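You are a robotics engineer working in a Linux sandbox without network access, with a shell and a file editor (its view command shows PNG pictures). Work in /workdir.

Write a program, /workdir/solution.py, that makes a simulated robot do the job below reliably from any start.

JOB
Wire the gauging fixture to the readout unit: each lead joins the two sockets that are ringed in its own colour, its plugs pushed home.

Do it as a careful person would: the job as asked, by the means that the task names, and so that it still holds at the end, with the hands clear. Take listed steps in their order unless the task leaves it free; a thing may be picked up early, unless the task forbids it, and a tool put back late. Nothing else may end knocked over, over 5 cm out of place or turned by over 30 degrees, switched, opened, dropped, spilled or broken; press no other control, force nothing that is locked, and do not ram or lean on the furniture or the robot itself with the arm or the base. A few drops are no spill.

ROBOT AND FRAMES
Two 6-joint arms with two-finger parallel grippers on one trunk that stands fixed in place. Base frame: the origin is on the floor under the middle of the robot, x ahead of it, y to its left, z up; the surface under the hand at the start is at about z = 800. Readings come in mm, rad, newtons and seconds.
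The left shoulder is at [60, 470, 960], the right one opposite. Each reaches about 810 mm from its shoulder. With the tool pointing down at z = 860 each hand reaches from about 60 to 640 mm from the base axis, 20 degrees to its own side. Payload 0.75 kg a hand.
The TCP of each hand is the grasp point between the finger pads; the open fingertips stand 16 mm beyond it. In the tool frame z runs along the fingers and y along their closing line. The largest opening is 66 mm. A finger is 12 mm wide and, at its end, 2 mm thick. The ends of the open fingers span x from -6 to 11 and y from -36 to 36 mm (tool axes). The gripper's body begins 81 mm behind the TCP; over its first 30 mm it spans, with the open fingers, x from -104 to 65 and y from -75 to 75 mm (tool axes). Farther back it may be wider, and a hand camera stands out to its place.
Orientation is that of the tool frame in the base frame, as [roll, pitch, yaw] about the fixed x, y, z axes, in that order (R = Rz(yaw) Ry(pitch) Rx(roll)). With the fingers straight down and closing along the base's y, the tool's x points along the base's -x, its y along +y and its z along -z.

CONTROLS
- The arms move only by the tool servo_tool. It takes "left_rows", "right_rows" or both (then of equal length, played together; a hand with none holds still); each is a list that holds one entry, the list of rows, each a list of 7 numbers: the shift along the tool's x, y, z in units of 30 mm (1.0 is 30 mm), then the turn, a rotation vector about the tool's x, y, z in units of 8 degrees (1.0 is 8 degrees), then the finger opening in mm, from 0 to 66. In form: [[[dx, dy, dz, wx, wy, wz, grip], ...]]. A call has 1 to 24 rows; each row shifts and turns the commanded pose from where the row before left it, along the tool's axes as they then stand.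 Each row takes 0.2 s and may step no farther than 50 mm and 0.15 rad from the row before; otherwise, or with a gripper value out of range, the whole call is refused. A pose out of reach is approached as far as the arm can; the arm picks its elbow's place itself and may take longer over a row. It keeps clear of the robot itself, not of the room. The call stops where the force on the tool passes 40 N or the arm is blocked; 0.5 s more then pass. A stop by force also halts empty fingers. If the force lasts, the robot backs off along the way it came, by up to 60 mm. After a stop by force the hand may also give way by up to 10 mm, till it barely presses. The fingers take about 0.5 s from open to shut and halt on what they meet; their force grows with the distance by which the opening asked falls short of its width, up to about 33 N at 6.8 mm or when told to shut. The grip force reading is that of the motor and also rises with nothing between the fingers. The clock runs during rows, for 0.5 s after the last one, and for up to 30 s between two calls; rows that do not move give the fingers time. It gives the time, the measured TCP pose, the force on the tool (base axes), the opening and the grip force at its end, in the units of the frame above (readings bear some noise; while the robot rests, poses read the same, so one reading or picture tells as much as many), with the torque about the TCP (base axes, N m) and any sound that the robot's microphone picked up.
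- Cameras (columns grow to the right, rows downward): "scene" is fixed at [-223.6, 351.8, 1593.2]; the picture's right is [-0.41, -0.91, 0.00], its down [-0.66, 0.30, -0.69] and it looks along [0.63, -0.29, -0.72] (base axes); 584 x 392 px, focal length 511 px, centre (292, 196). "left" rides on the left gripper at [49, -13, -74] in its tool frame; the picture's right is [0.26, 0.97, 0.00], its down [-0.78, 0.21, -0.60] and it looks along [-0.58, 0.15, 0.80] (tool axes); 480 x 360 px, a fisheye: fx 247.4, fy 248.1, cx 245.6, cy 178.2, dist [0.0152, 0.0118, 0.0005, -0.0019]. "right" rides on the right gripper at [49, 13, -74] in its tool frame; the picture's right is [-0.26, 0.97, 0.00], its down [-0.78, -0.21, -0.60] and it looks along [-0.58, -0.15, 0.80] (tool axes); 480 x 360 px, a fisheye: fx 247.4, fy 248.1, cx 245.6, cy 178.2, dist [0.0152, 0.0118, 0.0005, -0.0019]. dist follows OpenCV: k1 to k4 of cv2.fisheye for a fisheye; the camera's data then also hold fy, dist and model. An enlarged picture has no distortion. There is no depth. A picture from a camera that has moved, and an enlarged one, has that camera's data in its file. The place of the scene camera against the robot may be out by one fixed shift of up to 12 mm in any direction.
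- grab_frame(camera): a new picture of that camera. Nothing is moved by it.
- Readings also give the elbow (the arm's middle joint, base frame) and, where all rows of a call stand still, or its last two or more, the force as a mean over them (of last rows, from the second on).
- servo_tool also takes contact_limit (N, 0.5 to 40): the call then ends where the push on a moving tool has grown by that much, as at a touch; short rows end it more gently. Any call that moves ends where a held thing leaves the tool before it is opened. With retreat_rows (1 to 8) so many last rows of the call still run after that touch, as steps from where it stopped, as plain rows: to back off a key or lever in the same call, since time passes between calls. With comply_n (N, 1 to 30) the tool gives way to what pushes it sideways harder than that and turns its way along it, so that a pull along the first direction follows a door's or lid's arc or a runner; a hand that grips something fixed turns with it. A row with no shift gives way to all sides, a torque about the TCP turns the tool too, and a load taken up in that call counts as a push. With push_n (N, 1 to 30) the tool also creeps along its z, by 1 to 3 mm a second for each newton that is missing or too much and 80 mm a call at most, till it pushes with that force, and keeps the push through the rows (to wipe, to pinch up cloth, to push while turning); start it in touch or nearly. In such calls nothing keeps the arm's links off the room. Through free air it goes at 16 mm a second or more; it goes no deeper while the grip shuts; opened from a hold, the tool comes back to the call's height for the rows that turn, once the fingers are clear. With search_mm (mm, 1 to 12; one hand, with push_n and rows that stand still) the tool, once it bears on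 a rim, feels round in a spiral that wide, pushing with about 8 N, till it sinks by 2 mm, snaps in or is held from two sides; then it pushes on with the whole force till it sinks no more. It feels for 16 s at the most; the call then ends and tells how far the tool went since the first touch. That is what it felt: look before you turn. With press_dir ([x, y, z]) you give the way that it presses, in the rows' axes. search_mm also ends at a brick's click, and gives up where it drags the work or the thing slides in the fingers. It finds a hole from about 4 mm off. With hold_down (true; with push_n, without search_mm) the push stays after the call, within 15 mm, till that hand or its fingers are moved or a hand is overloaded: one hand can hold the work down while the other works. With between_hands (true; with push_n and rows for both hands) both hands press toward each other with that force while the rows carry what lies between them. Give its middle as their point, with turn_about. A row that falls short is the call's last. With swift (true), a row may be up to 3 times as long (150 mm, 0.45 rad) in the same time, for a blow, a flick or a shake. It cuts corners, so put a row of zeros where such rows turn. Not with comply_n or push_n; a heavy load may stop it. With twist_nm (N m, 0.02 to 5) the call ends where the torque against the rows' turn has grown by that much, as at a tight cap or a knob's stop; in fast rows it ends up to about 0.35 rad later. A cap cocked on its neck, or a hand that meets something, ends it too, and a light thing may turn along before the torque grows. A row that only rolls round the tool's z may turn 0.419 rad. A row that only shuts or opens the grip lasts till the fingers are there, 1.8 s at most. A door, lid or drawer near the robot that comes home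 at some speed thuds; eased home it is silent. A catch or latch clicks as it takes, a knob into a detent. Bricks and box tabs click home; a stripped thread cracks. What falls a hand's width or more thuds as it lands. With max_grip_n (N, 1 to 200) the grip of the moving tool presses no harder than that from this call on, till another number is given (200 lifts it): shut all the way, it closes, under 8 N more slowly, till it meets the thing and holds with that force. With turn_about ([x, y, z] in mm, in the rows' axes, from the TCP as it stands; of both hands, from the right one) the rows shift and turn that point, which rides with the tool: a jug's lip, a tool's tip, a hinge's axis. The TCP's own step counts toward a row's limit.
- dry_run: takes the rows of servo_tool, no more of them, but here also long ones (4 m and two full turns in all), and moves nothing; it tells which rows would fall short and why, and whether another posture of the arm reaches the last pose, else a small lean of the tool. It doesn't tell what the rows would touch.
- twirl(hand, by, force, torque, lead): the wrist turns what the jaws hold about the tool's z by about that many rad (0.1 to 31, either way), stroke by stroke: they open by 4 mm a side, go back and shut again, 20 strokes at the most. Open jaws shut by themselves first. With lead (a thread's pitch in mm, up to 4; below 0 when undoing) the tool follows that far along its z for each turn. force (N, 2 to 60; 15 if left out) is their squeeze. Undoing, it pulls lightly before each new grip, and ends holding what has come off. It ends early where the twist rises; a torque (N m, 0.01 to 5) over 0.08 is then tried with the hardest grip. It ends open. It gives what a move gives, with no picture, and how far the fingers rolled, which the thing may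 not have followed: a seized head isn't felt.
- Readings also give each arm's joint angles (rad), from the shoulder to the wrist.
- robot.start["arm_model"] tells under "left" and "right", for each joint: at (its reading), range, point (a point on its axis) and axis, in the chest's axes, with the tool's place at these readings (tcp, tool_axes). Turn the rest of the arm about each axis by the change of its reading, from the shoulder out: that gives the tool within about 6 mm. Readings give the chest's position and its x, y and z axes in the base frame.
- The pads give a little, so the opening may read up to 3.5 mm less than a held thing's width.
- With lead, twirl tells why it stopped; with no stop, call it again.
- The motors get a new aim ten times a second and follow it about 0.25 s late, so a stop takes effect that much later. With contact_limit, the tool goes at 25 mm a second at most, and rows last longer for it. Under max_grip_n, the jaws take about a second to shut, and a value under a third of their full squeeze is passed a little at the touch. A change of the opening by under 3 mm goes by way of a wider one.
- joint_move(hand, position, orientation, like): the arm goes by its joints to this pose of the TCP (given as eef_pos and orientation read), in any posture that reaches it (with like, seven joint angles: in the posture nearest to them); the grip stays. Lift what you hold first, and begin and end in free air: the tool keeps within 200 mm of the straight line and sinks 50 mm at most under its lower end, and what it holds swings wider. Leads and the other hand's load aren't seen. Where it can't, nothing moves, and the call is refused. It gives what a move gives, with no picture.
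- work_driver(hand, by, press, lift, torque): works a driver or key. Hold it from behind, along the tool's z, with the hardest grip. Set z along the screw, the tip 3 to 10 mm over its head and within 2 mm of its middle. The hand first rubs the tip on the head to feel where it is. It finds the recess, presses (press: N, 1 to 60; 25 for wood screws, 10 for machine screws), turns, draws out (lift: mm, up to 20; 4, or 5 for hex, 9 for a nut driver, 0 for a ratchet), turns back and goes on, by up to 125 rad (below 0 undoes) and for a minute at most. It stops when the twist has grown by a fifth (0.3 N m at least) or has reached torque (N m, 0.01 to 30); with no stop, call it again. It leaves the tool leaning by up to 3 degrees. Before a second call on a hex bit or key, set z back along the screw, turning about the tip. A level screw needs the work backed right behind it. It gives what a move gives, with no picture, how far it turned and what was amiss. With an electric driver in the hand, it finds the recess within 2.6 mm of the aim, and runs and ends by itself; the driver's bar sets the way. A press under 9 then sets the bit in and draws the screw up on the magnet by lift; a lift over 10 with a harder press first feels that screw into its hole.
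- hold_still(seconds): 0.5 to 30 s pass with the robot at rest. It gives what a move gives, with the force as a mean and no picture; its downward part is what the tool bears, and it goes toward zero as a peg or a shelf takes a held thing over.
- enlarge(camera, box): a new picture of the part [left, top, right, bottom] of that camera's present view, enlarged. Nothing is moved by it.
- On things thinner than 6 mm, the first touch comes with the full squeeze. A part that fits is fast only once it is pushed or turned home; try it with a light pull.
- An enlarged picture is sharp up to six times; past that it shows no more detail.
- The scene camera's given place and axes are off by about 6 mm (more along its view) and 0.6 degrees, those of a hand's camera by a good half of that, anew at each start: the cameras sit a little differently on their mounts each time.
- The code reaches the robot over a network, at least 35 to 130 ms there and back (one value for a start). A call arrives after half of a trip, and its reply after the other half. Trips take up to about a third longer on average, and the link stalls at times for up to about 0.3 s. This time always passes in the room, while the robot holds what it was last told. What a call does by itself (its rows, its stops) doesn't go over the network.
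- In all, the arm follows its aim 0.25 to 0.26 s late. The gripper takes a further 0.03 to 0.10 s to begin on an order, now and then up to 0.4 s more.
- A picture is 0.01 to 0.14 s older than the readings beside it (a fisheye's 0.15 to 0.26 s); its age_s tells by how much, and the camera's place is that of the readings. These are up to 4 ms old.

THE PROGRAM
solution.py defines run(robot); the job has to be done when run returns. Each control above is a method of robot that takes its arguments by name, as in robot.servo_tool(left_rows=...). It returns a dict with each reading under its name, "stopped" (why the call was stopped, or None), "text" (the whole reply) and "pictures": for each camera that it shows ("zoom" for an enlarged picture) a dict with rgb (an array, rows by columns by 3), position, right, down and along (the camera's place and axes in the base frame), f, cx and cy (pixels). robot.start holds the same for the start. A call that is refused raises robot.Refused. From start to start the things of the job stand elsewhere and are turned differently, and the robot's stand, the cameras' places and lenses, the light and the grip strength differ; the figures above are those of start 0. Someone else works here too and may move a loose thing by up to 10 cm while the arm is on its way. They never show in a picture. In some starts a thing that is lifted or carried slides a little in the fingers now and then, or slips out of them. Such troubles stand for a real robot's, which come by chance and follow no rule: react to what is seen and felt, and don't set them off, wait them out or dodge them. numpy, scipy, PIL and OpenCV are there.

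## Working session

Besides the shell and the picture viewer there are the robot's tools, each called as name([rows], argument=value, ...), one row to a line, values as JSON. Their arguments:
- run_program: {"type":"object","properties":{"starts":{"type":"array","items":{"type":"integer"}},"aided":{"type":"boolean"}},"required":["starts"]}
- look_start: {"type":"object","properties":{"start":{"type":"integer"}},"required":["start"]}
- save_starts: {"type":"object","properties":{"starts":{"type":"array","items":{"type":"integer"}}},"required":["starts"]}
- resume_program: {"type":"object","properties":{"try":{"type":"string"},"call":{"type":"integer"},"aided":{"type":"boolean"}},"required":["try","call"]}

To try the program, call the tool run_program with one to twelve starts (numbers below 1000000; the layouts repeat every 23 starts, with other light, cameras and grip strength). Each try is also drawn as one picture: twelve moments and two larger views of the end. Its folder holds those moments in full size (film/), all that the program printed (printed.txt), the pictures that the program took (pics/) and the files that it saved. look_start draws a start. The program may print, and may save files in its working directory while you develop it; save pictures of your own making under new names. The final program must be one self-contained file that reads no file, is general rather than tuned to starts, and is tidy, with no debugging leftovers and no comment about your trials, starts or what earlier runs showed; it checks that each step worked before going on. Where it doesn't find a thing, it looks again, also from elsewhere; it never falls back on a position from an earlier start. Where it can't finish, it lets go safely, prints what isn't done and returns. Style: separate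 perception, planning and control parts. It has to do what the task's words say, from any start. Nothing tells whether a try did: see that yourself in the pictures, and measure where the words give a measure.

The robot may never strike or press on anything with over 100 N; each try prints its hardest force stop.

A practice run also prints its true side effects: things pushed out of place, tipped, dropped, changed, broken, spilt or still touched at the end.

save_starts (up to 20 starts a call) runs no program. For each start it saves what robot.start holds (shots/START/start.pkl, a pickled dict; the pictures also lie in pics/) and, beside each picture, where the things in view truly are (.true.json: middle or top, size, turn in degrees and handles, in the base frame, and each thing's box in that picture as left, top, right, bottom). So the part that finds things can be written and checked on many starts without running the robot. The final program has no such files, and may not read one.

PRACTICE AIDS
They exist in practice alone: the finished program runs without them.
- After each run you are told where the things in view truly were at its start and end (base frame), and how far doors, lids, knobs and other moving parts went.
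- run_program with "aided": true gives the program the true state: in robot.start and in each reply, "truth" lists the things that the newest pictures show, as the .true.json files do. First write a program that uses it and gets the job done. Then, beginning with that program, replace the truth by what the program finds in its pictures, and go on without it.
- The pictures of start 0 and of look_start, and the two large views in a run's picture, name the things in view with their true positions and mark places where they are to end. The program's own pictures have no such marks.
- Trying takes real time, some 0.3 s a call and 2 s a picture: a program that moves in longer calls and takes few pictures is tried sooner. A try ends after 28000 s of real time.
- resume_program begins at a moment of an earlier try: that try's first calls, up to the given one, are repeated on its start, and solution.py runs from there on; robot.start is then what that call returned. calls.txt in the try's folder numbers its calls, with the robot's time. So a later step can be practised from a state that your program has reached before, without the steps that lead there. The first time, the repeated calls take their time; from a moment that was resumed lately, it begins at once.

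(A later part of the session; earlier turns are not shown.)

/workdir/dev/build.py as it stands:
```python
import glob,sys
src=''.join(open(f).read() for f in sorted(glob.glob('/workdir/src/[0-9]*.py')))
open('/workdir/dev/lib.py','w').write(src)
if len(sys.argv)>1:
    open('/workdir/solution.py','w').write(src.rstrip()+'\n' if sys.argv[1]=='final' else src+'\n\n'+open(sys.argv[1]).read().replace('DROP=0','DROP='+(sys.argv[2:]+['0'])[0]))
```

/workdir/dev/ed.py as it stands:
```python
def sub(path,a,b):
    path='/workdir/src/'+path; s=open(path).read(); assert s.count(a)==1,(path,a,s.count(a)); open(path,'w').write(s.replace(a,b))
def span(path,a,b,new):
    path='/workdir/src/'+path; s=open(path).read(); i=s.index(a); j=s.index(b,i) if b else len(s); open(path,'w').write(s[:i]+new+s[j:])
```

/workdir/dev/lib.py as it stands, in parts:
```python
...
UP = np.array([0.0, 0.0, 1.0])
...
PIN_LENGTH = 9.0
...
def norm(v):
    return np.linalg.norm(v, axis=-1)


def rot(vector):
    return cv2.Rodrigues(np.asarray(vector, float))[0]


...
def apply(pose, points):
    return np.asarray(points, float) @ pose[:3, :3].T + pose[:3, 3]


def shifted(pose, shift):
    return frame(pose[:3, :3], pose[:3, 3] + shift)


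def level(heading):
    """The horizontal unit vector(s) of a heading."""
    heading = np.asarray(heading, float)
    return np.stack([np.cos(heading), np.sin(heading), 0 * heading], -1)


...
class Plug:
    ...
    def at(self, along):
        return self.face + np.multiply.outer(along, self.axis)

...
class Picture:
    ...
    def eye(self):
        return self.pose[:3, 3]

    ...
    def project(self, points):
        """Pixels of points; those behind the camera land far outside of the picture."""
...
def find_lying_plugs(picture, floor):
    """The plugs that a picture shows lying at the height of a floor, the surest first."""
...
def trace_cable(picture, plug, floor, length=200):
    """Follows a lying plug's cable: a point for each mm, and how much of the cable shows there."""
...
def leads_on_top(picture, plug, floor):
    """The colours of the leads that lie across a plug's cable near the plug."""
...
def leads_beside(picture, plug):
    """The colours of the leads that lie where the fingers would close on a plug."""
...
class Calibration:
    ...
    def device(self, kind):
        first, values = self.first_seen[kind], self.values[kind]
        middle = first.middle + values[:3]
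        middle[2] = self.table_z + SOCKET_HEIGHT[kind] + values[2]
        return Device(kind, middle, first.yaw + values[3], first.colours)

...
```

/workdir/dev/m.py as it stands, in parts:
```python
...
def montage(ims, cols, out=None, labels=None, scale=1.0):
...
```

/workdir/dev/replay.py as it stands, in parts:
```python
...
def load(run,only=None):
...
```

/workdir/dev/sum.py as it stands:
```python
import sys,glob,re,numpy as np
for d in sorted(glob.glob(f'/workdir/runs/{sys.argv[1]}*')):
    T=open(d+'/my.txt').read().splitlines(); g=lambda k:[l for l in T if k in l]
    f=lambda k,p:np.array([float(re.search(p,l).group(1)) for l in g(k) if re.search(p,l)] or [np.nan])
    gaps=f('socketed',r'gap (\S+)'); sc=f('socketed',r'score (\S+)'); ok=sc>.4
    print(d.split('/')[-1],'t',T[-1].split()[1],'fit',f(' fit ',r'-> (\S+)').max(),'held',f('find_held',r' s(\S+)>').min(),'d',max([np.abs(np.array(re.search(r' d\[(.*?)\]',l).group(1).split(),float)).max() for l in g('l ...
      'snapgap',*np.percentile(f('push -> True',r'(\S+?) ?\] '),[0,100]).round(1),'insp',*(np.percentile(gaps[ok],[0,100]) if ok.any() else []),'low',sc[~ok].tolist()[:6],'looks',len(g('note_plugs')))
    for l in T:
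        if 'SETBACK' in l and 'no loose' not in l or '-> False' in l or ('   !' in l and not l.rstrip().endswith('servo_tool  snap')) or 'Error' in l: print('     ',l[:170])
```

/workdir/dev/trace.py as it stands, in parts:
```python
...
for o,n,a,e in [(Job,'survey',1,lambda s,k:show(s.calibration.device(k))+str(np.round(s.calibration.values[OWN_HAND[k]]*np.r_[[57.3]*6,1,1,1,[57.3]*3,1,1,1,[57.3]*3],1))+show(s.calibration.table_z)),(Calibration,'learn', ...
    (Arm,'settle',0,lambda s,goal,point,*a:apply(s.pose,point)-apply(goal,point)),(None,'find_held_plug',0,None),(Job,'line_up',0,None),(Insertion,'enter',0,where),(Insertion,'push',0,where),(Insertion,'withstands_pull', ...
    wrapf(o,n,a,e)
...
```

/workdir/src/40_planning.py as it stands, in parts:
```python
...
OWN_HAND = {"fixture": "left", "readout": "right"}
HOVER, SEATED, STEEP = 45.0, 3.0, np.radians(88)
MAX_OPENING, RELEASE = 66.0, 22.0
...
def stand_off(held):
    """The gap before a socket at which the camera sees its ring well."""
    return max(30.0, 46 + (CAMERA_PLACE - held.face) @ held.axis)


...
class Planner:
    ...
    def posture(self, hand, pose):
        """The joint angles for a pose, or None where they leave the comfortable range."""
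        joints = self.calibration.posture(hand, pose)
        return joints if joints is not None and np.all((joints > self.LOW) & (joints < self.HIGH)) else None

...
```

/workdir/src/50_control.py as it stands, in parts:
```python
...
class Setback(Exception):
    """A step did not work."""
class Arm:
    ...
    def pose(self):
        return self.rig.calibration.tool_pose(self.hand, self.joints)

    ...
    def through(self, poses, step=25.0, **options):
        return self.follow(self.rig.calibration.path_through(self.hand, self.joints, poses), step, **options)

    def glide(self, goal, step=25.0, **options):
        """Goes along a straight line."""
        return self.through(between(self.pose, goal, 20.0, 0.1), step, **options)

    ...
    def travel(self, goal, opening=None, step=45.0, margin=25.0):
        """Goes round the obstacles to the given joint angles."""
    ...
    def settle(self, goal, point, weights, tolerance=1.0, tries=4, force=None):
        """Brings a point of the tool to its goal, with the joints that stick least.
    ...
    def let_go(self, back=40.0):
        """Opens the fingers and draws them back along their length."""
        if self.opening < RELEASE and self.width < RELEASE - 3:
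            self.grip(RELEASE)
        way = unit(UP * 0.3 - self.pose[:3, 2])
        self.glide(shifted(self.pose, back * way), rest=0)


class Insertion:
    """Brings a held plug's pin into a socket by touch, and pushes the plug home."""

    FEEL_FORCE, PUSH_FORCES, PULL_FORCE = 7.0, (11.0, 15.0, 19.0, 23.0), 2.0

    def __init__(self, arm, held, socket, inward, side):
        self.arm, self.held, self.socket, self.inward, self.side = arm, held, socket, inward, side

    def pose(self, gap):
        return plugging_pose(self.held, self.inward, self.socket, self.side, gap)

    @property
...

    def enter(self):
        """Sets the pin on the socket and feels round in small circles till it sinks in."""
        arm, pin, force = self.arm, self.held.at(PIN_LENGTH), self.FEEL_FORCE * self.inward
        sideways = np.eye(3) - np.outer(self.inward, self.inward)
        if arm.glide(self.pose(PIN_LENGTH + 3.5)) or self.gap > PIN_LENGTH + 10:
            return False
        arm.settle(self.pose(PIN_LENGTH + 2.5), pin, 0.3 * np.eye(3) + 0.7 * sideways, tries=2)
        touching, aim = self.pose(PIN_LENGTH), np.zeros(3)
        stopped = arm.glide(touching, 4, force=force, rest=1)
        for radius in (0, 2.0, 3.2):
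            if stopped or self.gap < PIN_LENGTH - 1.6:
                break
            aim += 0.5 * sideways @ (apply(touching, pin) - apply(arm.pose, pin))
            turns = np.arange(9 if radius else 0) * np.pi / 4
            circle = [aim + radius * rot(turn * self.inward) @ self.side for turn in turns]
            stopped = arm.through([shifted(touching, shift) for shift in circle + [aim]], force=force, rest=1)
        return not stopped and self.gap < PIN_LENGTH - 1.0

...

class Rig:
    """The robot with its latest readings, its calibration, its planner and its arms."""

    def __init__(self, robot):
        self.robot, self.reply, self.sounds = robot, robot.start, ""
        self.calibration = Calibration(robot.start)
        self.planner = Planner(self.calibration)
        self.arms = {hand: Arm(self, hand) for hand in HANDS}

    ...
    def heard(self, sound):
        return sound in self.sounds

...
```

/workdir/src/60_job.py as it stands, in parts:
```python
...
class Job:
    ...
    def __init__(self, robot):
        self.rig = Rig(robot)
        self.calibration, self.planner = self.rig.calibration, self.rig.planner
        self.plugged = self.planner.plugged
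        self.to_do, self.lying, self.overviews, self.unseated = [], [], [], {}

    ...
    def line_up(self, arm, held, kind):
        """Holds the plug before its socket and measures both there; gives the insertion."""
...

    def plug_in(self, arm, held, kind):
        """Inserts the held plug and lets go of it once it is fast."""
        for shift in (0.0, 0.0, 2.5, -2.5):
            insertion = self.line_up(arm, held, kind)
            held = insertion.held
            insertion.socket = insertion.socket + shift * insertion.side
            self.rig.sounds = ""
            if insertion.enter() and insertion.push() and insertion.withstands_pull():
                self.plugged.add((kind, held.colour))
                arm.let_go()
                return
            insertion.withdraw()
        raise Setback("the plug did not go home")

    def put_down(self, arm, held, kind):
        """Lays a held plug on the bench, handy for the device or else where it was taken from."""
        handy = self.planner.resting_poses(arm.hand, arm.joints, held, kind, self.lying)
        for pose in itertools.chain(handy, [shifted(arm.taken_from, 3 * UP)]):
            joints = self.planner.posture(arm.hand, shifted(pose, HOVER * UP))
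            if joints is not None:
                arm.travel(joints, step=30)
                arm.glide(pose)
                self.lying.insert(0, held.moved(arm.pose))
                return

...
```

```bash
cd /workdir; export OMP_NUM_THREADS=1; python - <<'E'
import sys; sys.path.insert(0,'/workdir/dev')
from replay import *
L,cal,Ps=load('027_start495',lambda n:n in(79,262))
L2,cal2,Ps2=load('026_start466',lambda n:n>225)
ims=[Ps[79].rgb,Ps[262].rgb,Ps2[max(Ps2)].rgb]
import glob
f=sorted(glob.glob('/workdir/runs/029_start495/pics/*.png')); print(f[:3],len(f))
out=[cv2.resize(i[:,:,::-1],(760,760),interpolation=cv2.INTER_CUBIC) for i in ims]
a=cv2.imread(f[0]); out.append(cv2.resize(a[40:260,130:350],(760,760),interpolation=cv2.INTER_CUBIC))
cv2.imwrite('/workdir/view/a.png',np.vstack([np.hstack(out[:2]),np.hstack(out[2:])]))
E
```

```text
['/workdir/runs/029_start495/pics/117_right.png', '/workdir/runs/029_start495/pics/119_right.png', '/workdir/runs/029_start495/pics/121_right.png'] 16
```

View /workdir/view/a.png

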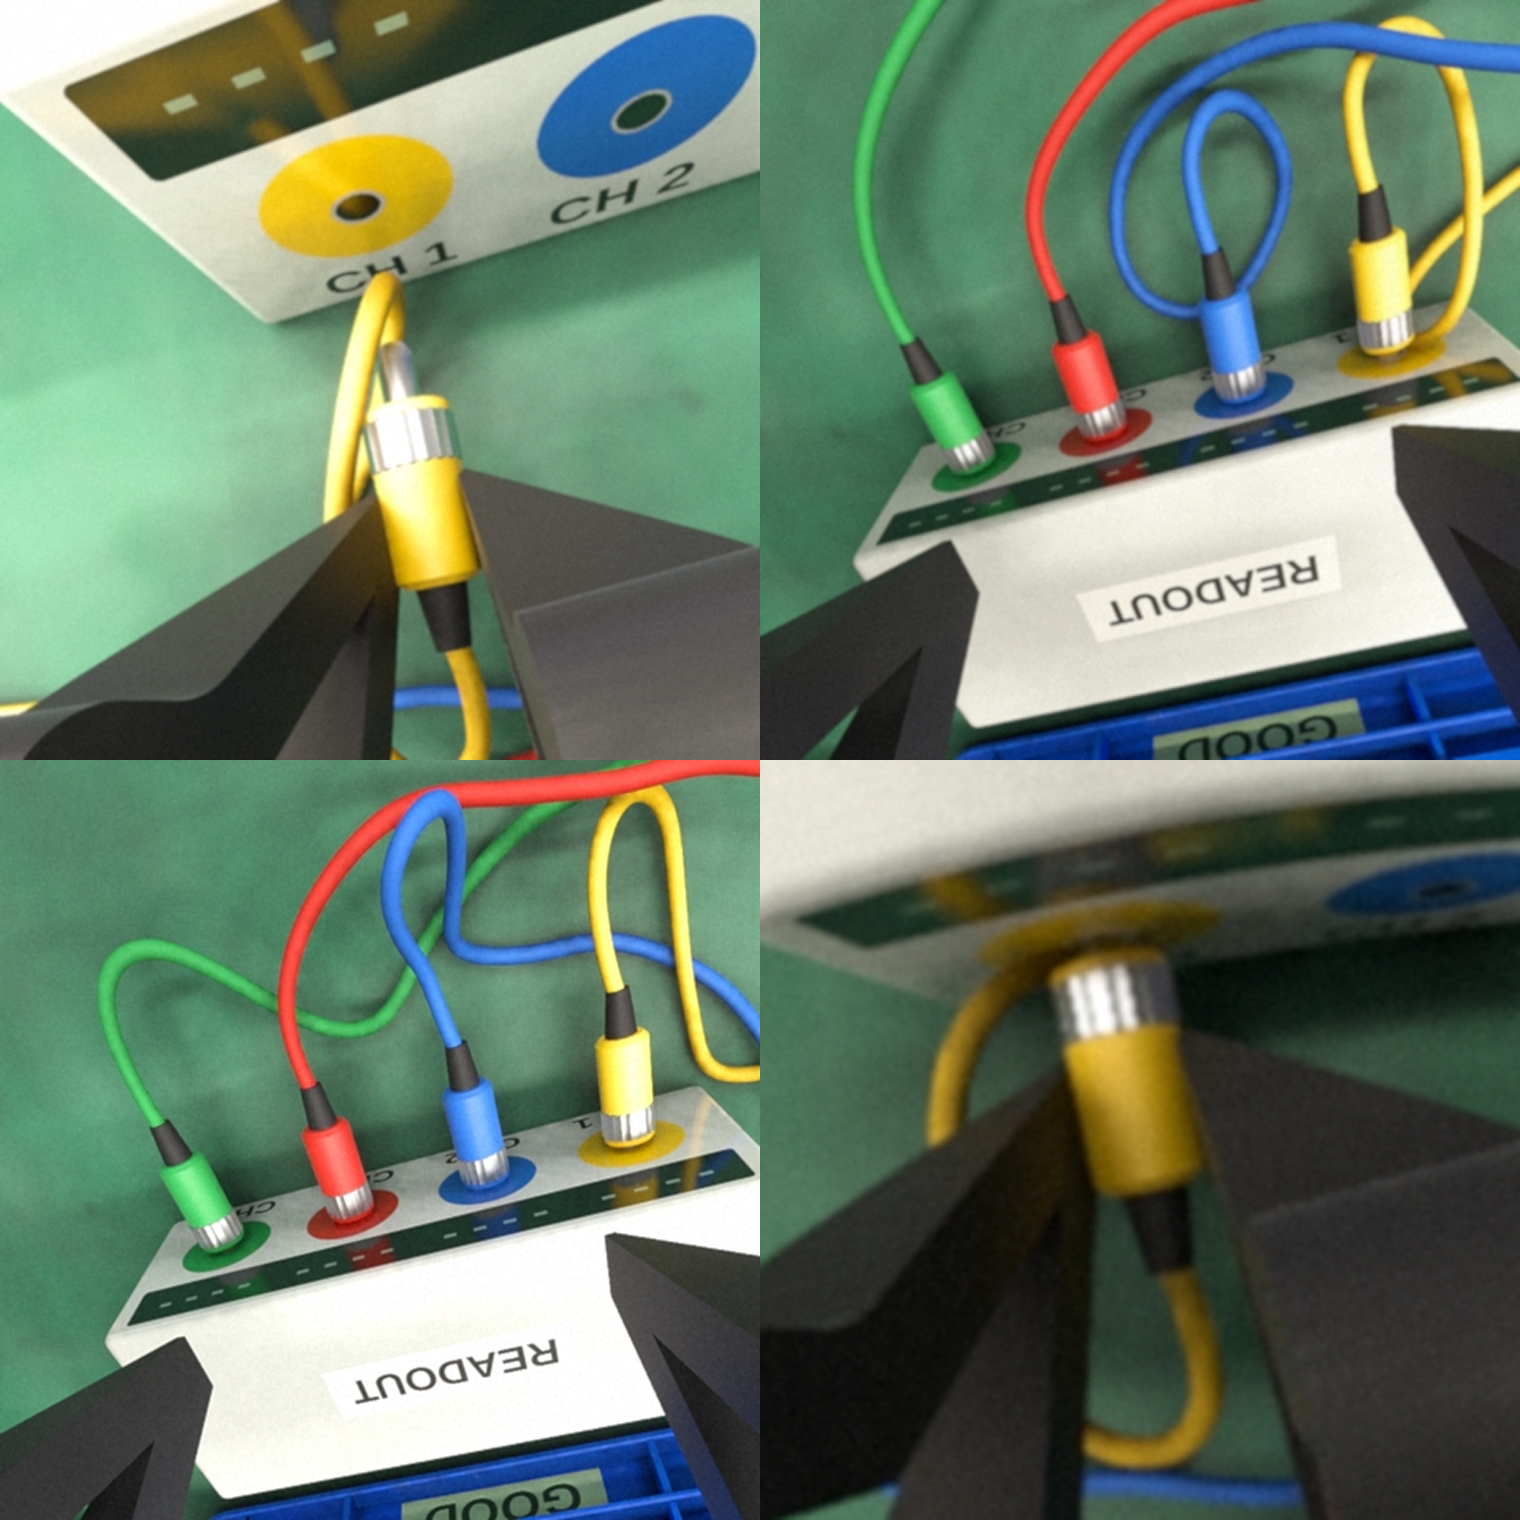

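```bash
cd /workdir; export OMP_NUM_THREADS=1; cat > dev/tr2.py <<'E'
import sys; sys.path.insert(0,'/workdir/dev')
from replay import *
ims=[];names=[]
for a in sys.argv[1:]:
    run,n,c=a.split(':'); n=int(n); L,cal,Ps=load(run,lambda k:k==n); P=Ps[n]
    p=[p for p in find_lying_plugs(P,cal.table_z) if p.colour[0]==c][0]
    pts,lk=trace_cable(P,p,cal.table_z); im=cv2.resize(P.rgb[:,100:380,::-1],None,fx=1.4,fy=1.4,interpolation=cv2.INTER_CUBIC)
    for q,l in zip((P.project(pts)-[100,0])*1.4,lk):
        if l<.4: cv2.circle(im,tuple(np.rint(q+[6,0]).astype(int)),1,(255,0,255),-1)
    ims.append(im); names.append(a[9:]+' '+''.join(x[0] for x in leads_on_top(P,p,cal.table_z))+'/'+''.join(x[0] for x in leads_beside(P,p)))
montage(ims,4,'/workdir/view/a.png',names,1)
E
python dev/tr2.py 027_start487:131:b 027_start487:238:g 027_start503:89:b 027_start503:91:g 027_start505:114:r 027_start505:175:r 027_start496:97:b 027_start496:223:y
```

```text
(no output)
```

View /workdir/view/a.png

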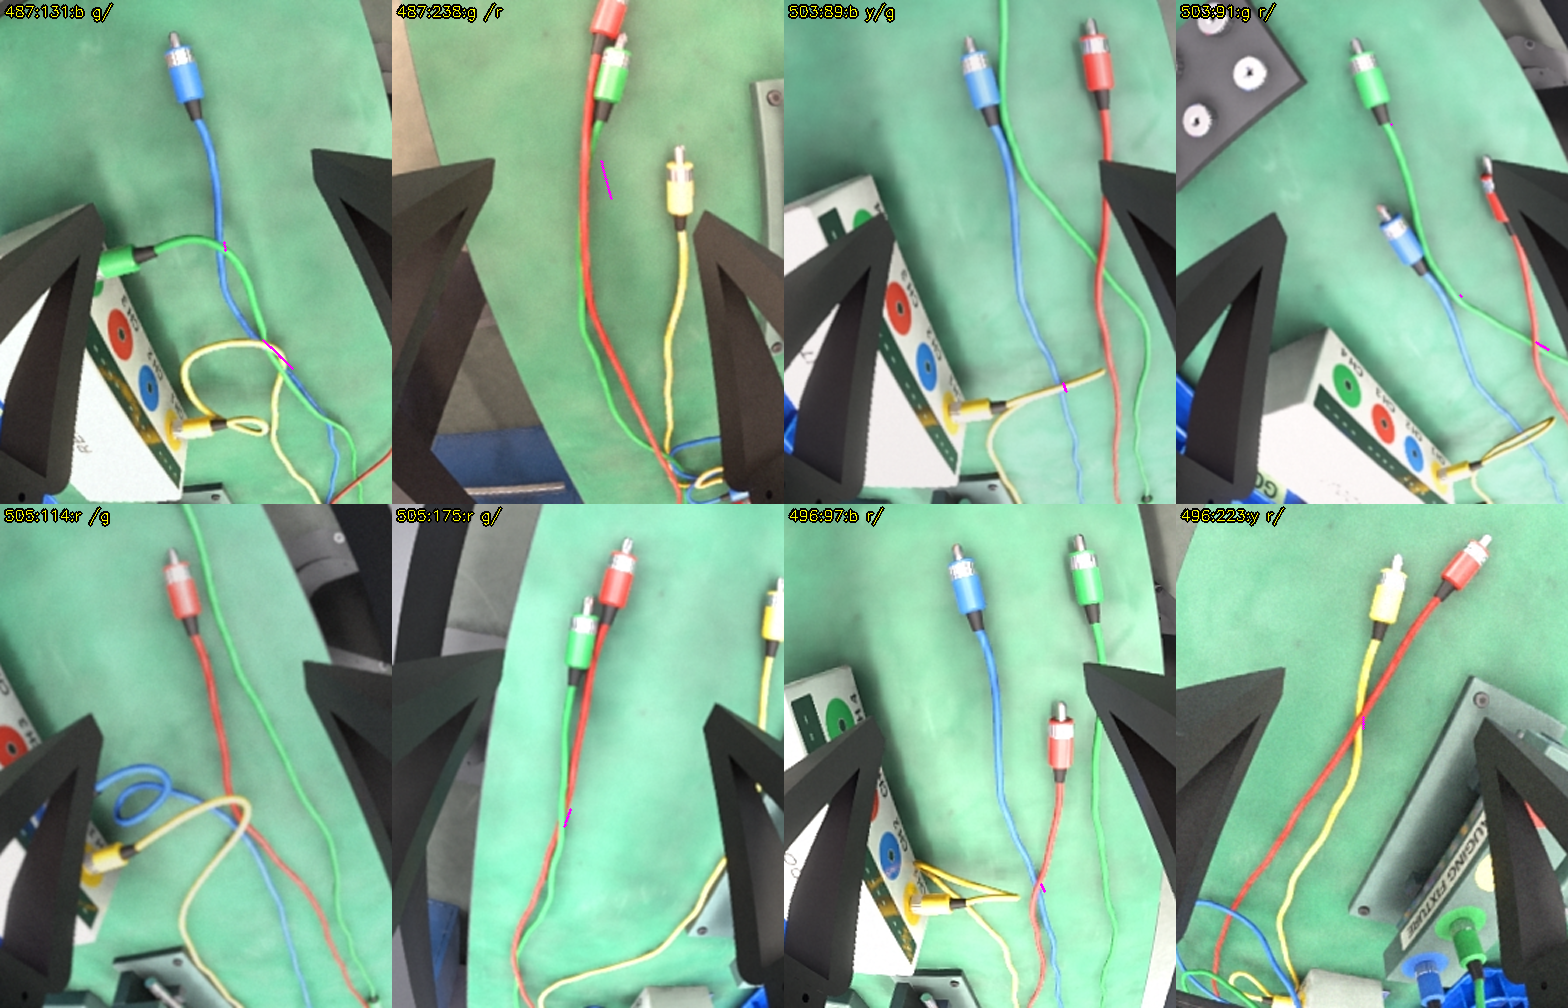

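```bash
cd /workdir; export OMP_NUM_THREADS=1; cat > /tmp/e.py <<'E'
import sys; sys.path.insert(0,'/workdir/dev')
from ed import *
span('50_control.py','    FEEL_FORCE, PUSH_FORCES, PULL_FORCE','    def __init__(self, arm, held, socket','''    FEEL_FORCE, PUSH_FORCES = 7.0, (11.0, 12.0, 13.0, 15.0, 18.0, 21.0)

''')
span('50_control.py','    def enter(self):','class Rig:','''    def press(self, start, force):
        """Pushes on by a short step, in line with the pose `start`; tells how far the plug went."""
        before, depth = self.gap, (self.arm.pose - start)[:3, 3] @ self.inward
        self.arm.glide(shifted(start, (depth + 2) * self.inward), 5, force=force * self.inward, rest=1)
        return before - self.gap

    def enter(self):
        """Sets the pin on the socket and feels round in small circles till it gives way to a push."""
        arm, pin, force = self.arm, self.held.at(PIN_LENGTH), self.FEEL_FORCE * self.inward
        sideways = np.eye(3) - np.outer(self.inward, self.inward)
        if arm.glide(self.pose(PIN_LENGTH + 3.5)) or self.gap > PIN_LENGTH + 10:
            return False
        arm.settle(self.pose(PIN_LENGTH + 2.5), pin, 0.3 * np.eye(3) + 0.7 * sideways, tries=2)
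        touching, aim = self.pose(PIN_LENGTH), np.zeros(3)
        for radius, promising_depth in ((0, 1.5), (0, 1.0), (2.0, 0.0), (3.2, -2.0)):
            turns = np.arange(9 if radius else 0) * np.pi / 4
            circle = [aim + radius * rot(turn * self.inward) @ self.side for turn in turns]
            if arm.through([shifted(touching, shift) for shift in circle + [aim]], 5, force=force, rest=1):
                return False
            aim += 0.5 * sideways @ (apply(touching, pin) - apply(arm.pose, pin))
            if self.gap < PIN_LENGTH - promising_depth:
                if self.press(arm.pose, self.PUSH_FORCES[0]) > 1.3 or self.gap < PIN_LENGTH - 4.5:
                    return True
        return False

    def push(self):
        """Pushes ever harder till the plug has snapped in and goes no farther; tells whether it has."""
        arm, start = self.arm, self.arm.pose
        for force in self.PUSH_FORCES[1:]:
            halted = self.press(start, force) < 0.7
            if halted and arm.rig.heard("snap") or norm(np.cross((arm.pose - start)[:3, 3], self.inward)) > 3:
                break
        arm.glide(arm.pose, force=np.zeros(3), rest=1)
        return arm.rig.heard("snap") and not arm.rig.heard("pop")

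    def withdraw(self):
        self.arm.glide(shifted(self.arm.pose, -22 * self.inward), 6, force=np.zeros(3), rest=0)


''')
span('60_job.py','    def plug_in(self','    def put_down','''    def plug_in(self, arm, held, kind):
        """Inserts the held plug and lets go of it once it is home.

        Between two attempts the plug is carried aside, as a loop of cable may have been in its way.
        """
        aside = 40 * UP - 70 * level(self.calibration.device(kind).yaw)
        for shift in (0.0, 0.0, 2.5, -2.5):
            insertion = self.line_up(arm, held, kind)
            held = insertion.held
            insertion.socket = insertion.socket + shift * insertion.side
            self.rig.sounds = ""
            if insertion.enter() and insertion.push():
                self.plugged.add((kind, held.colour))
                arm.let_go()
                return
            insertion.withdraw()
            joints = self.planner.posture(arm.hand, shifted(insertion.pose(stand_off(held)), aside))
            if joints is not None:
                arm.travel(joints, step=30, margin=5)
        raise Setback("the plug did not go home")

''')
sub('40_planning.py','HOVER, SEATED, STEEP = 45.0, 3.0,','HOVER, SEATED, STEEP = 45.0, 2.0,')
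E
python /tmp/e.py; sed -i "s/(Insertion,'withstands_pull',0,where)/(Insertion,'press',0,lambda I,s,f:f'F{f} '+where(I)+str(np.array(I.arm.rig.reply[I.arm.hand+'_force'])))/" dev/trace.py; python dev/build.py dev/trace.py
```

```text
(no output)
```

run_program(starts=[495,487,496,466])

```text
start 495: the program ran to its end; ended at 593 s after 298 calls; force stops 0; side effects: none; picture: runs/030_start495/film.png
truly, at the start (base frame, mm): green lead middle [304.0, -31.0, 802.0]; green plug middle [295.0, 218.0, 806.0], turned 1.0 degrees; green plug middle [305.0, -279.0, 806.0], turned -179.0 degrees; red lead middle [342.0, -18.0, 803.0]; red plug middle [335.0, 226.0, 806.0], turned 1.0 degrees; red plug middle [341.0, -261.0, 806.0], turned -179.0 degrees; blue lead middle [362.0, -128.0, 803.0]; blue plug middle [376.0, 121.0, 806.0], turned -4.0 degrees; blue plug middle [340.0, -375.0, 806.0], turned 176.0 degrees; yellow lead middle [395.0, -48.0, 803.0]; yellow plug middle [406.0, 196.0, 806.0], turned -4.0 degrees; yellow plug middle [376.0, -290.0, 806.0], turned 176.0 degrees; dial arm middle [638.0, 166.0, 925.0], turned to -0.0 degrees (shut 0.0, open 100.0); drill bush middle [384.0, -390.0, 815.0], turned -90.0 degrees; drill bush middle [420.0, -390.0, 815.0], turned -90.0 degrees; drill bush middle [384.0, -426.0, 815.0], turned -90.0 degrees
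truly, at the end (base frame, mm): green lead middle [417.0, -64.0, 854.0]; green plug middle [478.0, 85.0, 881.0], turned 2.0 degrees; green plug middle [427.0, -225.0, 831.0], turned -83.0 degrees; red lead middle [409.0, -12.0, 859.0]; red plug middle [478.0, 164.0, 881.0], turned -55.0 degrees; red plug middle [428.0, -185.0, 830.0], turned -91.0 degrees; blue lead middle [423.0, -72.0, 841.0]; blue plug middle [478.0, 45.0, 881.0], turned -154.0 degrees; blue plug middle [428.0, -145.0, 831.0], turned -79.0 degrees; yellow lead middle [427.0, -8.0, 840.0]; yellow plug middle [478.0, 125.0, 882.0], turned 157.0 degrees; yellow plug middle [428.0, -105.0, 831.0], turned -80.0 degrees; drill bush middle [384.0, -426.0, 815.0], turned -90.0 degrees; thumb nut middle [323.0, -430.0, 807.0], turned -90.0 degrees; drill bush middle [420.0, -426.0, 815.0], turned -90.0 degrees; drill bush middle [384.0, -390.0, 815.0], turned -90.0 degrees
truly, parts that move: dial arm turns from 0 (shut) to 100 (open) degrees: -0 at the start, -0 to -0 on the way, -0 at the end; dial needle turns from 0 (shut) to 576 (open) degrees: -0.1 at the start, -0.1 to -0.1 on the way, -0.1 at the end; dial plunger slides from 0 (shut) to 8 (open) mm: -0 at the start, -0 to -0 on the way, -0 at the end
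All four leads are connected.

start 487: the program ran to its end; ended at 1501 s after 658 calls; force stops 0; side effects: none; picture: runs/030_start487/film.png
truly, at the start (base frame, mm): green lead middle [363.0, 123.0, 802.0]; green plug middle [362.0, 372.0, 806.0], turned -1.0 degrees; green plug middle [356.0, -125.0, 806.0], turned 179.0 degrees; red lead middle [398.0, 226.0, 797.0]; red plug middle [474.0, 444.0, 807.0], turned -8.0 degrees; red plug middle [296.0, 93.0, 701.0], turned 137.0 degrees; blue lead middle [409.0, 97.0, 802.0]; blue plug middle [408.0, 342.0, 806.0], turned -6.0 degrees; blue plug middle [419.0, -147.0, 806.0], turned 177.0 degrees; yellow lead middle [403.0, 37.0, 805.0]; yellow plug middle [383.0, 269.0, 807.0], turned 15.0 degrees; yellow plug middle [364.0, -202.0, 806.0], turned 170.0 degrees; drill bush middle [434.0, -240.0, 815.0], turned -90.0 degrees; thumb nut middle [373.0, -280.0, 807.0], turned -90.0 degrees; drill bush middle [470.0, -240.0, 815.0], turned -90.0 degrees; drill bush middle [434.0, -276.0, 815.0], turned -90.0 degrees
truly, at the end (base frame, mm): green lead middle [455.0, 79.0, 885.0]; green plug middle [528.0, 235.0, 881.0], turned -42.0 degrees; green plug middle [478.0, -75.0, 831.0], turned -83.0 degrees; red lead middle [373.0, 325.0, 813.0]; red plug middle [527.0, 315.0, 882.0], turned -37.0 degrees; red plug middle [306.0, 333.0, 606.0], turned 88.0 degrees; blue lead middle [455.0, 83.0, 874.0]; blue plug middle [528.0, 195.0, 881.0], turned -149.0 degrees; blue plug middle [476.0, 5.0, 831.0], turned -71.0 degrees; yellow lead middle [457.0, 153.0, 861.0]; yellow plug middle [528.0, 275.0, 881.0], turned -29.0 degrees; yellow plug middle [478.0, 45.0, 830.0], turned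 -88.0 degrees; drill bush middle [434.0, -240.0, 815.0], turned -90.0 degrees; drill bush middle [470.0, -240.0, 815.0], turned -90.0 degrees; drill bush middle [506.0, -240.0, 815.0], turned -90.0 degrees; drill bush middle [434.0, -276.0, 815.0], turned -90.0 degrees
truly, parts that move: dial needle turns from 0 (shut) to 576 (open) degrees: -0.1 at the start, -0.1 to -0.1 on the way, -0.1 at the end; dial arm turns from 0 (shut) to 100 (open) degrees: -0 at the start, -0 to -0 on the way, -0 at the end; dial plunger slides from 0 (shut) to 8 (open) mm: -0 at the start, -0 to -0 on the way, -0 at the end
red at the readout: no plug was seen that the fingers can reach
red at the readout: the red cable was not seen within reach
red at the readout: the red cable was not seen within reach
red at the readout: the red cable was not seen within reach
red at the readout: the fingers closed to 0.0 mm, which is not a cable
red at the readout: the fingers closed to 0.0 mm, which is not a cable
red at the readout: the fingers closed to 0.0 mm, which is not a cable
red at the readout: the fingers closed to 0.0 mm, which is not a cable
ions)
  File "solution.py", line 2015, in call
    if self.reply['t']>CAP: raise RuntimeError('practice cap')
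                            ^^^^^^^^^^^^^^^^^^^^^^^^^^^^^^^^^^
RuntimeError: practice cap

start 496: the program ran to its end; ended at 491 s after 246 calls; force stops 0; side effects: none; picture: runs/030_start496/film.png
truly, at the start (base frame, mm): green lead middle [263.0, 79.0, 802.0]; green plug middle [260.0, 328.0, 806.0], turned 0.0 degrees; green plug middle [259.0, -169.0, 806.0], turned 180.0 degrees; red lead middle [335.0, 151.0, 804.0]; red plug middle [371.0, 390.0, 806.0], turned -4.0 degrees; red plug middle [286.0, -87.0, 806.0], turned 171.0 degrees; blue lead middle [312.0, 73.0, 803.0]; blue plug middle [299.0, 322.0, 806.0], turned 2.0 degrees; blue plug middle [318.0, -176.0, 806.0], turned -178.0 degrees; yellow lead middle [356.0, 72.0, 802.0]; yellow plug middle [333.0, 314.0, 806.0], turned 10.0 degrees; yellow plug middle [357.0, -171.0, 806.0], turned -179.0 degrees; drill bush middle [334.0, -290.0, 815.0], turned -90.0 degrees; drill bush middle [370.0, -290.0, 815.0], turned -90.0 degrees; drill bush middle [406.0, -290.0, 815.0], turned -90.0 degrees; drill bush middle [334.0, -326.0, 815.0], turned -90.0 degrees
truly, at the end (base frame, mm): green lead middle [347.0, 33.0, 851.0]; green plug middle [428.0, 185.0, 881.0], turned -54.0 degrees; green plug middle [378.0, -125.0, 830.0], turned -98.0 degrees; red lead middle [359.0, 97.0, 842.0]; red plug middle [428.0, 265.0, 881.0], turned -32.0 degrees; red plug middle [378.0, -85.0, 830.0], turned -91.0 degrees; blue lead middle [405.0, 53.0, 864.0]; blue plug middle [428.0, 145.0, 881.0], turned 42.0 degrees; blue plug middle [378.0, -45.0, 830.0], turned -94.0 degrees; yellow lead middle [380.0, 105.0, 849.0]; yellow plug middle [428.0, 225.0, 881.0], turned 12.0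 degrees; yellow plug middle [378.0, -5.0, 830.0], turned -94.0 degrees; shaft blank middle [274.0, -530.0, 819.0], turned 90.0 degrees; bush plate middle [338.0, -530.0, 806.0], turned -88.0 degrees; drill bush middle [334.0, -326.0, 815.0], turned -90.0 degrees; drill bush middle [370.0, -326.0, 815.0], turned -90.0 degrees
truly, parts that move: dial arm turns from 0 (shut) to 100 (open) degrees: -0 at the start, -0 to -0 on the way, -0 at the end; dial needle turns from 0 (shut) to 576 (open) degrees: -0.1 at the start, -0.1 to -0.1 on the way, -0.1 at the end; dial plunger slides from 0 (shut) to 8 (open) mm: -0 at the start, -0 to -0 on the way, -0 at the end; right bench drawer slides from 0 (shut) to 340 (open) mm: 0 at the start, 0 to 0 on the way, 0 at the end
All four leads are connected.

start 466: the program ran to its end; ended at 496 s after 248 calls; force stops 0; side effects: none; picture: runs/030_start466/film.png
truly, at the start (base frame, mm): green lead middle [275.0, -59.0, 802.0]; green plug middle [260.0, 189.0, 806.0], turned 3.0 degrees; green plug middle [286.0, -307.0, 806.0], turned -176.0 degrees; red lead middle [300.0, 20.0, 803.0]; red plug middle [292.0, 264.0, 806.0], turned 0.0 degrees; red plug middle [311.0, -224.0, 806.0], turned -178.0 degrees; blue lead middle [325.0, 20.0, 803.0]; blue plug middle [323.0, 269.0, 806.0], turned 180.0 degrees; blue plug middle [325.0, -229.0, 806.0], turned 1.0 degrees; yellow lead middle [366.0, 11.0, 803.0]; yellow plug middle [365.0, 255.0, 806.0], turned -1.0 degrees; yellow plug middle [359.0, -233.0, 806.0], turned 179.0 degrees; drill bush middle [334.0, -340.0, 815.0], turned -90.0 degrees; dial arm middle [588.0, 216.0, 925.0], turned to -0.0 degrees (shut 0.0, open 100.0);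 drill bush middle [370.0, -340.0, 815.0], turned -90.0 degrees; drill bush middle [406.0, -340.0, 815.0], turned -90.0 degrees
truly, at the end (base frame, mm): green lead middle [366.0, -28.0, 866.0]; green plug middle [427.0, 135.0, 881.0], turned -16.0 degrees; green plug middle [378.0, -175.0, 830.0], turned -87.0 degrees; red lead middle [362.0, 43.0, 841.0]; red plug middle [428.0, 215.0, 881.0], turned -68.0 degrees; red plug middle [378.0, -135.0, 830.0], turned -91.0 degrees; blue lead middle [368.0, -12.0, 860.0]; blue plug middle [428.0, 95.0, 881.0], turned 56.0 degrees; blue plug middle [378.0, -95.0, 830.0], turned 96.0 degrees; yellow lead middle [382.0, 57.0, 848.0]; yellow plug middle [428.0, 175.0, 881.0], turned 70.0 degrees; yellow plug middle [378.0, -55.0, 830.0], turned 119.0 degrees; shaft blank middle [274.0, -580.0, 819.0], turned 90.0 degrees; bush plate middle [338.0, -580.0, 806.0], turned -88.0 degrees; drill bush middle [334.0, -376.0, 815.0], turned -90.0 degrees; drill bush middle [370.0, -376.0, 815.0], turned -90.0 degrees
truly, parts that move: dial arm turns from 0 (shut) to 100 (open) degrees: -0 at the start, -0 to -0 on the way, -0 at the end; dial plunger slides from 0 (shut) to 8 (open) mm: -0 at the start, -0 to -0 on the way, -0 at the end; dial needle turns from 0 (shut) to 576 (open) degrees: -0.1 at the start, -0.1 to -0.1 on the way, -0.1 at the end
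All four leads are connected.
```

```bash
cd /workdir; python dev/sum.py 030 | cut -c1-150 | head -40; grep -E "press|enter|push|line_up" runs/030_start495/my.txt | head -34 | cut -c1-150; grep -E "haul|pinch|connect|close_in|in_the_way" runs/030_start487/my.txt | cut -c1-165 | head -40
```

```text
030_start466 t 495.9 fit 0.43 held 0.76 d 2.8 snapgap -1.3 -0.4 insp -0.4 0.6 low [] looks 16
030_start487 t 1501.0 fit 0.36 held 0.82 d 0.6 snapgap -5.7 -1.5 insp 0.1 1.6 low [0.11, 0.1, 0.11, 0.08] looks 153
      158 341.7    ! servo_tool  thud
      238 534.7 plan_haul SETBACK the red cable was not seen within reach
      238 534.7 haul_in SETBACK the red cable was not seen within reach
      277 631.2 plan_haul SETBACK the red cable was not seen within reach
      277 631.2 haul_in SETBACK the red cable was not seen within reach
      316 728.0 plan_haul SETBACK the red cable was not seen within reach
      316 728.0 haul_in SETBACK the red cable was not seen within reach
      485 1071.0 pinch SETBACK the fingers closed to 0.0 mm, which is not a cable
      485 1071.0 haul_in SETBACK the fingers closed to 0.0 mm, which is not a cable
      537 1201.8 pinch SETBACK the fingers closed to 0.0 mm, which is not a cable
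      537 1201.8 haul_in SETBACK the fingers closed to 0.0 mm, which is not a cable
      590 1333.1 pinch SETBACK the fingers closed to 0.0 mm, which is not a cable
      590 1333.1 haul_in SETBACK the fingers closed to 0.0 mm, which is not a cable
      642 1463.9 pinch SETBACK the fingers closed to 0.0 mm, which is not a cable
      642 1463.9 haul_in SETBACK the fingers closed to 0.0 mm, which is not a cable
          if self.reply['t']>CAP: raise RuntimeError('practice cap')
      RuntimeError: practice cap
030_start495 t 593.4 fit 0.31 held 0.88 d 0.9 snapgap 0.8 1.2 insp -0.1 0.7 low [] looks 20
       91 214.3 push -> False [-1.3 -0.3  3.3]  w11.5
      104 241.3 enter -> False [-1.6  0.7  5. ]  w11.5
030_start496 t 491.2 fit 0.43 held 0.8 d 0.7 snapgap -2.3 -1.5 insp -0.2 0.6 low [] looks 16
 79 194.6 line_up -> <I <y [16.7  0.5 19.8] h2 p29 s0.88> d[ 0.  -0.6  0.3] side[0.0, 0.0, 1.0]> 
 85 207.2 press -> 1.62 F11.0 [-1.8 -0.2  4.1]  w11.5[-20.4 -13.1   4.1]
 85 207.2 enter -> True [-1.8 -0.2  4.1]  w11.5
 86 208.3 press -> 0.63 F12.0 [-2.  -0.   3.5]  w11.5[-25.2 -16.2   7.1]
 87 209.5 press -> 0.19 F13.0 [-2.   0.   3.3]  w11.5[-16.9  -4.2   7.1]
 88 210.6 press -> 0.01 F15.0 [-2.   0.   3.3]  w11.5[-23.3 -10.2   7.6]
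 89 211.8 press -> 0.10 F18.0 [-2.2  0.   3.2]  w11.5[-24.2 -10.1   5.9]
 90 213.0 press -> 0.47 F21.0 [-2.4 -0.   2.7]  w11.5[-25.4  -8.1   5.6]
 91 214.3 push -> False [-1.3 -0.3  3.3]  w11.5
 95 220.4 line_up -> <I <y [17.   0.2 19. ] h1 p26 s0.92> d[ 0.  -0.3  0.1] side[0.0, 0.0, 1.0]> 
100 227.4 press -> 0.49 F11.0 [-1.9  1.1  6. ]  w11.5[-14.   -6.3  -1.2]
102 234.3 press -> 0.34 F11.0 [-1.8  0.8  5.5]  w11.5[-15.6  -8.5   1.4]
104 241.3 press -> 0.49 F11.0 [-1.6  0.7  5. ]  w11.5[-16.   -8.    0.3]
104 241.3 enter -> False [-1.6  0.7  5. ]  w11.5
108 248.1 line_up -> <I <y [17.   0.1 19. ] h0 p26 s0.96> d[ 0.  -0.2  0.4] side[0.0, 0.0, 1.0]> 
114 256.1 press -> 1.97 F11.0 [-1.7 -1.3  5.4]  w11.5[-16.   -9.   -0.1]
114 256.1 enter -> True [-1.7 -1.3  5.4]  w11.5
115 257.1 press -> 2.86 F12.0 [-1.8 -1.4  2.5]  w11.5[-14.6  -7.4  -1.2]
116 258.4 press -> 1.45 F13.0 [-2.  -1.8  1.1] snap w11.5[-21.5 -11.2   1.9]
117 259.6 press -> 0.04 F15.0 [-2.3 -1.9  1. ] snap w11.5[-23.9 -14.    0.6]
118 260.8 push -> True [-1.5 -1.8  1.2] snap w11.5
138 294.5 line_up -> <I <b [17.3  0.1 20.2] h0 p28 s0.92> d[ 0.  -0.5  0.6] side[0.0, 0.0, 1.0]> 
142 300.2 press -> 1.45 F11.0 [-1.9  1.   6.3]  w11.5[-12.7  -4.4  -3. ]
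142 300.2 enter -> True [-1.9  1.   6.3]  w11.5
143 301.2 press -> 0.85 F12.0 [-2.2  0.9  5.5]  w11.5[-15.1  -6.8  -0.5]
144 302.2 press -> 2.75 F13.0 [-2.2  0.8  2.7]  w11.5[-15.   -6.4  -2. ]
145 303.5 press -> 1.76 F15.0 [-2.2  1.1  1. ] snap w11.5[-17.2  -5.8  -3.3]
146 304.7 press -> 0.21 F18.0 [-2.5  0.9  0.8] snap w11.5[-19.4  -5.2  -1.4]
147 305.9 push -> True [-1.6  1.2  1.1] snap w11.5
161 330.4 line_up -> <I <r [16.1  0.1 20.9] h0 p29 s0.98> d[ 0.  -0.3  0.6] side[0.0, 0.0, 1.0]> 
168 342.8 press -> 1.41 F11.0 [-1.7  0.1  4.9]  w11.5[-16.9  -7.2  -0.2]
168 342.8 enter -> True [-1.7  0.1  4.9]  w11.5
169 343.8 press -> 4.05 F12.0 [-1.7  0.1  0.9] snap w11.5[-16.1  -7.3  -1.4]
170 345.0 press -> 0.23 F13.0 [-2.3 -0.3  0.7] snap w11.5[-23.9 -12.4   4.2]
 67 161.2 leads_in_the_way <y [ 361.4 -215.8  807.2] h-102 p-2 s0.64> -> set() 
 69 164.4 close_in <y [ 361.4 -215.8  807.2] h-102 p-2 s0.64> readout 21.00 -> [<y [ 361.7 -217.   807.2] h-100 p-1 s0.95> <G r o21 lean30 roll0>] 
 84 186.8 connect readout yellow -> None 
 87 193.8 leads_in_the_way <b [ 417.  -162.8  807.6] h-93 p-0 s0.95> -> set() 
 89 197.1 close_in <b [ 417.  -162.8  807.6] h-93 p-0 s0.95> readout 21.00 -> [<b [ 416.9 -162.7  807.1] h-93 p-1 s0.90> <G r o21 lean30 roll-6>] 
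108 224.8 connect readout blue -> None 
146 317.2 plan_haul -> [[344.5 136.2 803.1] <G l o21 lean6 roll0> [[0.6 0.2 1.4 0.  1.5 2.2] [0.5 0.4 1.9 0.1 0.9 2. ]]] 
148 321.7 plan_haul -> [[409.1 205.  803.1] <G l o21 lean6 roll0> [[0.4 0.1 1.7 0.1 1.4 1.9] [0.3 0.3 2.  0.1 0.8 1.7]]] 
150 323.9 plan_haul -> [[415.3 213.5 803.1] <G l o21 lean6 roll0> [[0.4 0.1 1.7 0.1 1.3 1.9] [0.3 0.3 2.  0.1 0.8 1.7]]] 
154 330.4 pinch <G l o21 lean6 roll0> -> None 2.7 [417.6 213.4 801.3]
160 344.1 haul_in readout red None -> None 
238 534.7 plan_haul SETBACK the red cable was not seen within reach
238 534.7 haul_in SETBACK the red cable was not seen within reach
277 631.2 plan_haul SETBACK the red cable was not seen within reach
277 631.2 haul_in SETBACK the red cable was not seen within reach
316 728.0 plan_haul SETBACK the red cable was not seen within reach
316 728.0 haul_in SETBACK the red cable was not seen within reach
316 728.0 connect readout red -> None 
319 738.2 close_in <g [ 356.2 -141.2  807.7] h-89 p0 s0.81> readout 21.00 -> [<g [ 356.3 -141.2  807. ] h-90 p-1 s0.92> <G r o21 lean30 roll0>] 
337 763.9 connect readout green -> None 
341 778.0 leads_in_the_way <b [417.4 353.2 808. ] h83 p1 s0.93> -> set() 
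343 780.8 close_in <b [417.4 353.2 808. ] h83 p1 s0.93> fixture 21.00 -> [<b [416.6 353.  807.1] h84 p-1 s0.85> <G l o21 lean30 roll0>] 
358 805.1 connect fixture blue -> None 
360 810.2 leads_in_the_way <g [360.9 378.6 807.2] h89 p-1 s0.79> -> set() 
362 813.2 close_in <g [360.9 378.6 807.2] h89 p-1 s0.79> fixture 21.00 -> [<g [360.4 378.6 807.1] h89 p-1 s0.89> <G l o21 lean30 roll0>] 
381 841.3 connect fixture green -> None 
384 848.3 leads_in_the_way <y [373.3 430.3 807.4] h134 p-1 s0.43> -> set() 
388 854.6 close_in <y [373.3 430.3 807.4] h134 p-1 s0.43> fixture 21.00 -> [<y [376.4 433.4 807.3] h120 p0 s0.84> <G l o21 lean30 roll0>] 
405 879.1 connect fixture yellow -> None 
408 888.2 close_in <r [480.9 403.3 807.9] h-2 p0 s0.62> fixture 21.00 -> [<r [482.1 402.9 808.2] h-2 p2 s1.00> <G l o21 lean22 roll-6>] 
424 913.6 connect fixture red -> None 
476 1056.1 plan_haul -> [[340.1 318.6 803.1] <G l o21 lean6 roll-0> [[0.5 0.1 1.7 0.1 1.3 2. ] [0.3 0.3 2.  0.1 0.8 1.8]]] 
479 1063.2 plan_haul -> [[340.9 328.8 803.1] <G l o21 lean6 roll-0> [[0.4 0.1 1.7 0.1 1.3 2. ] [0.3 0.3 2.  0.1 0.8 1.8]]] 
481 1065.2 plan_haul -> [[344.9 325.9 803.1] <G l o21 lean6 roll0> [[0.4 0.1 1.7 0.1 1.3 2. ] [0.3 0.3 2.  0.1 0.8 1.8]]] 
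485 1071.0 pinch SETBACK the fingers closed to 0.0 mm, which is not a cable
485 1071.0 haul_in SETBACK the fingers closed to 0.0 mm, which is not a cable
528 1186.8 plan_haul -> [[343.3 317.5 803.1] <G l o21 lean6 roll-0> [[0.4 0.1 1.7 0.1 1.3 2. ] [0.3 0.3 2.  0.1 0.8 1.8]]] 
531 1193.8 plan_haul -> [[343.4 329.3 803.1] <G l o21 lean6 roll-0> [[0.4 0.1 1.7 0.1 1.3 2. ] [0.3 0.3 2.  0.1 0.8 1.8]]] 
533 1195.8 plan_haul -> [[345.2 326.  803.1] <G l o21 lean6 roll0> [[0.4 0.1 1.7 0.1 1.3 2. ] [0.3 0.3 2.  0.1 0.8 1.8]]] 
537 1201.8 pinch SETBACK the fingers closed to 0.0 mm, which is not a cable
```

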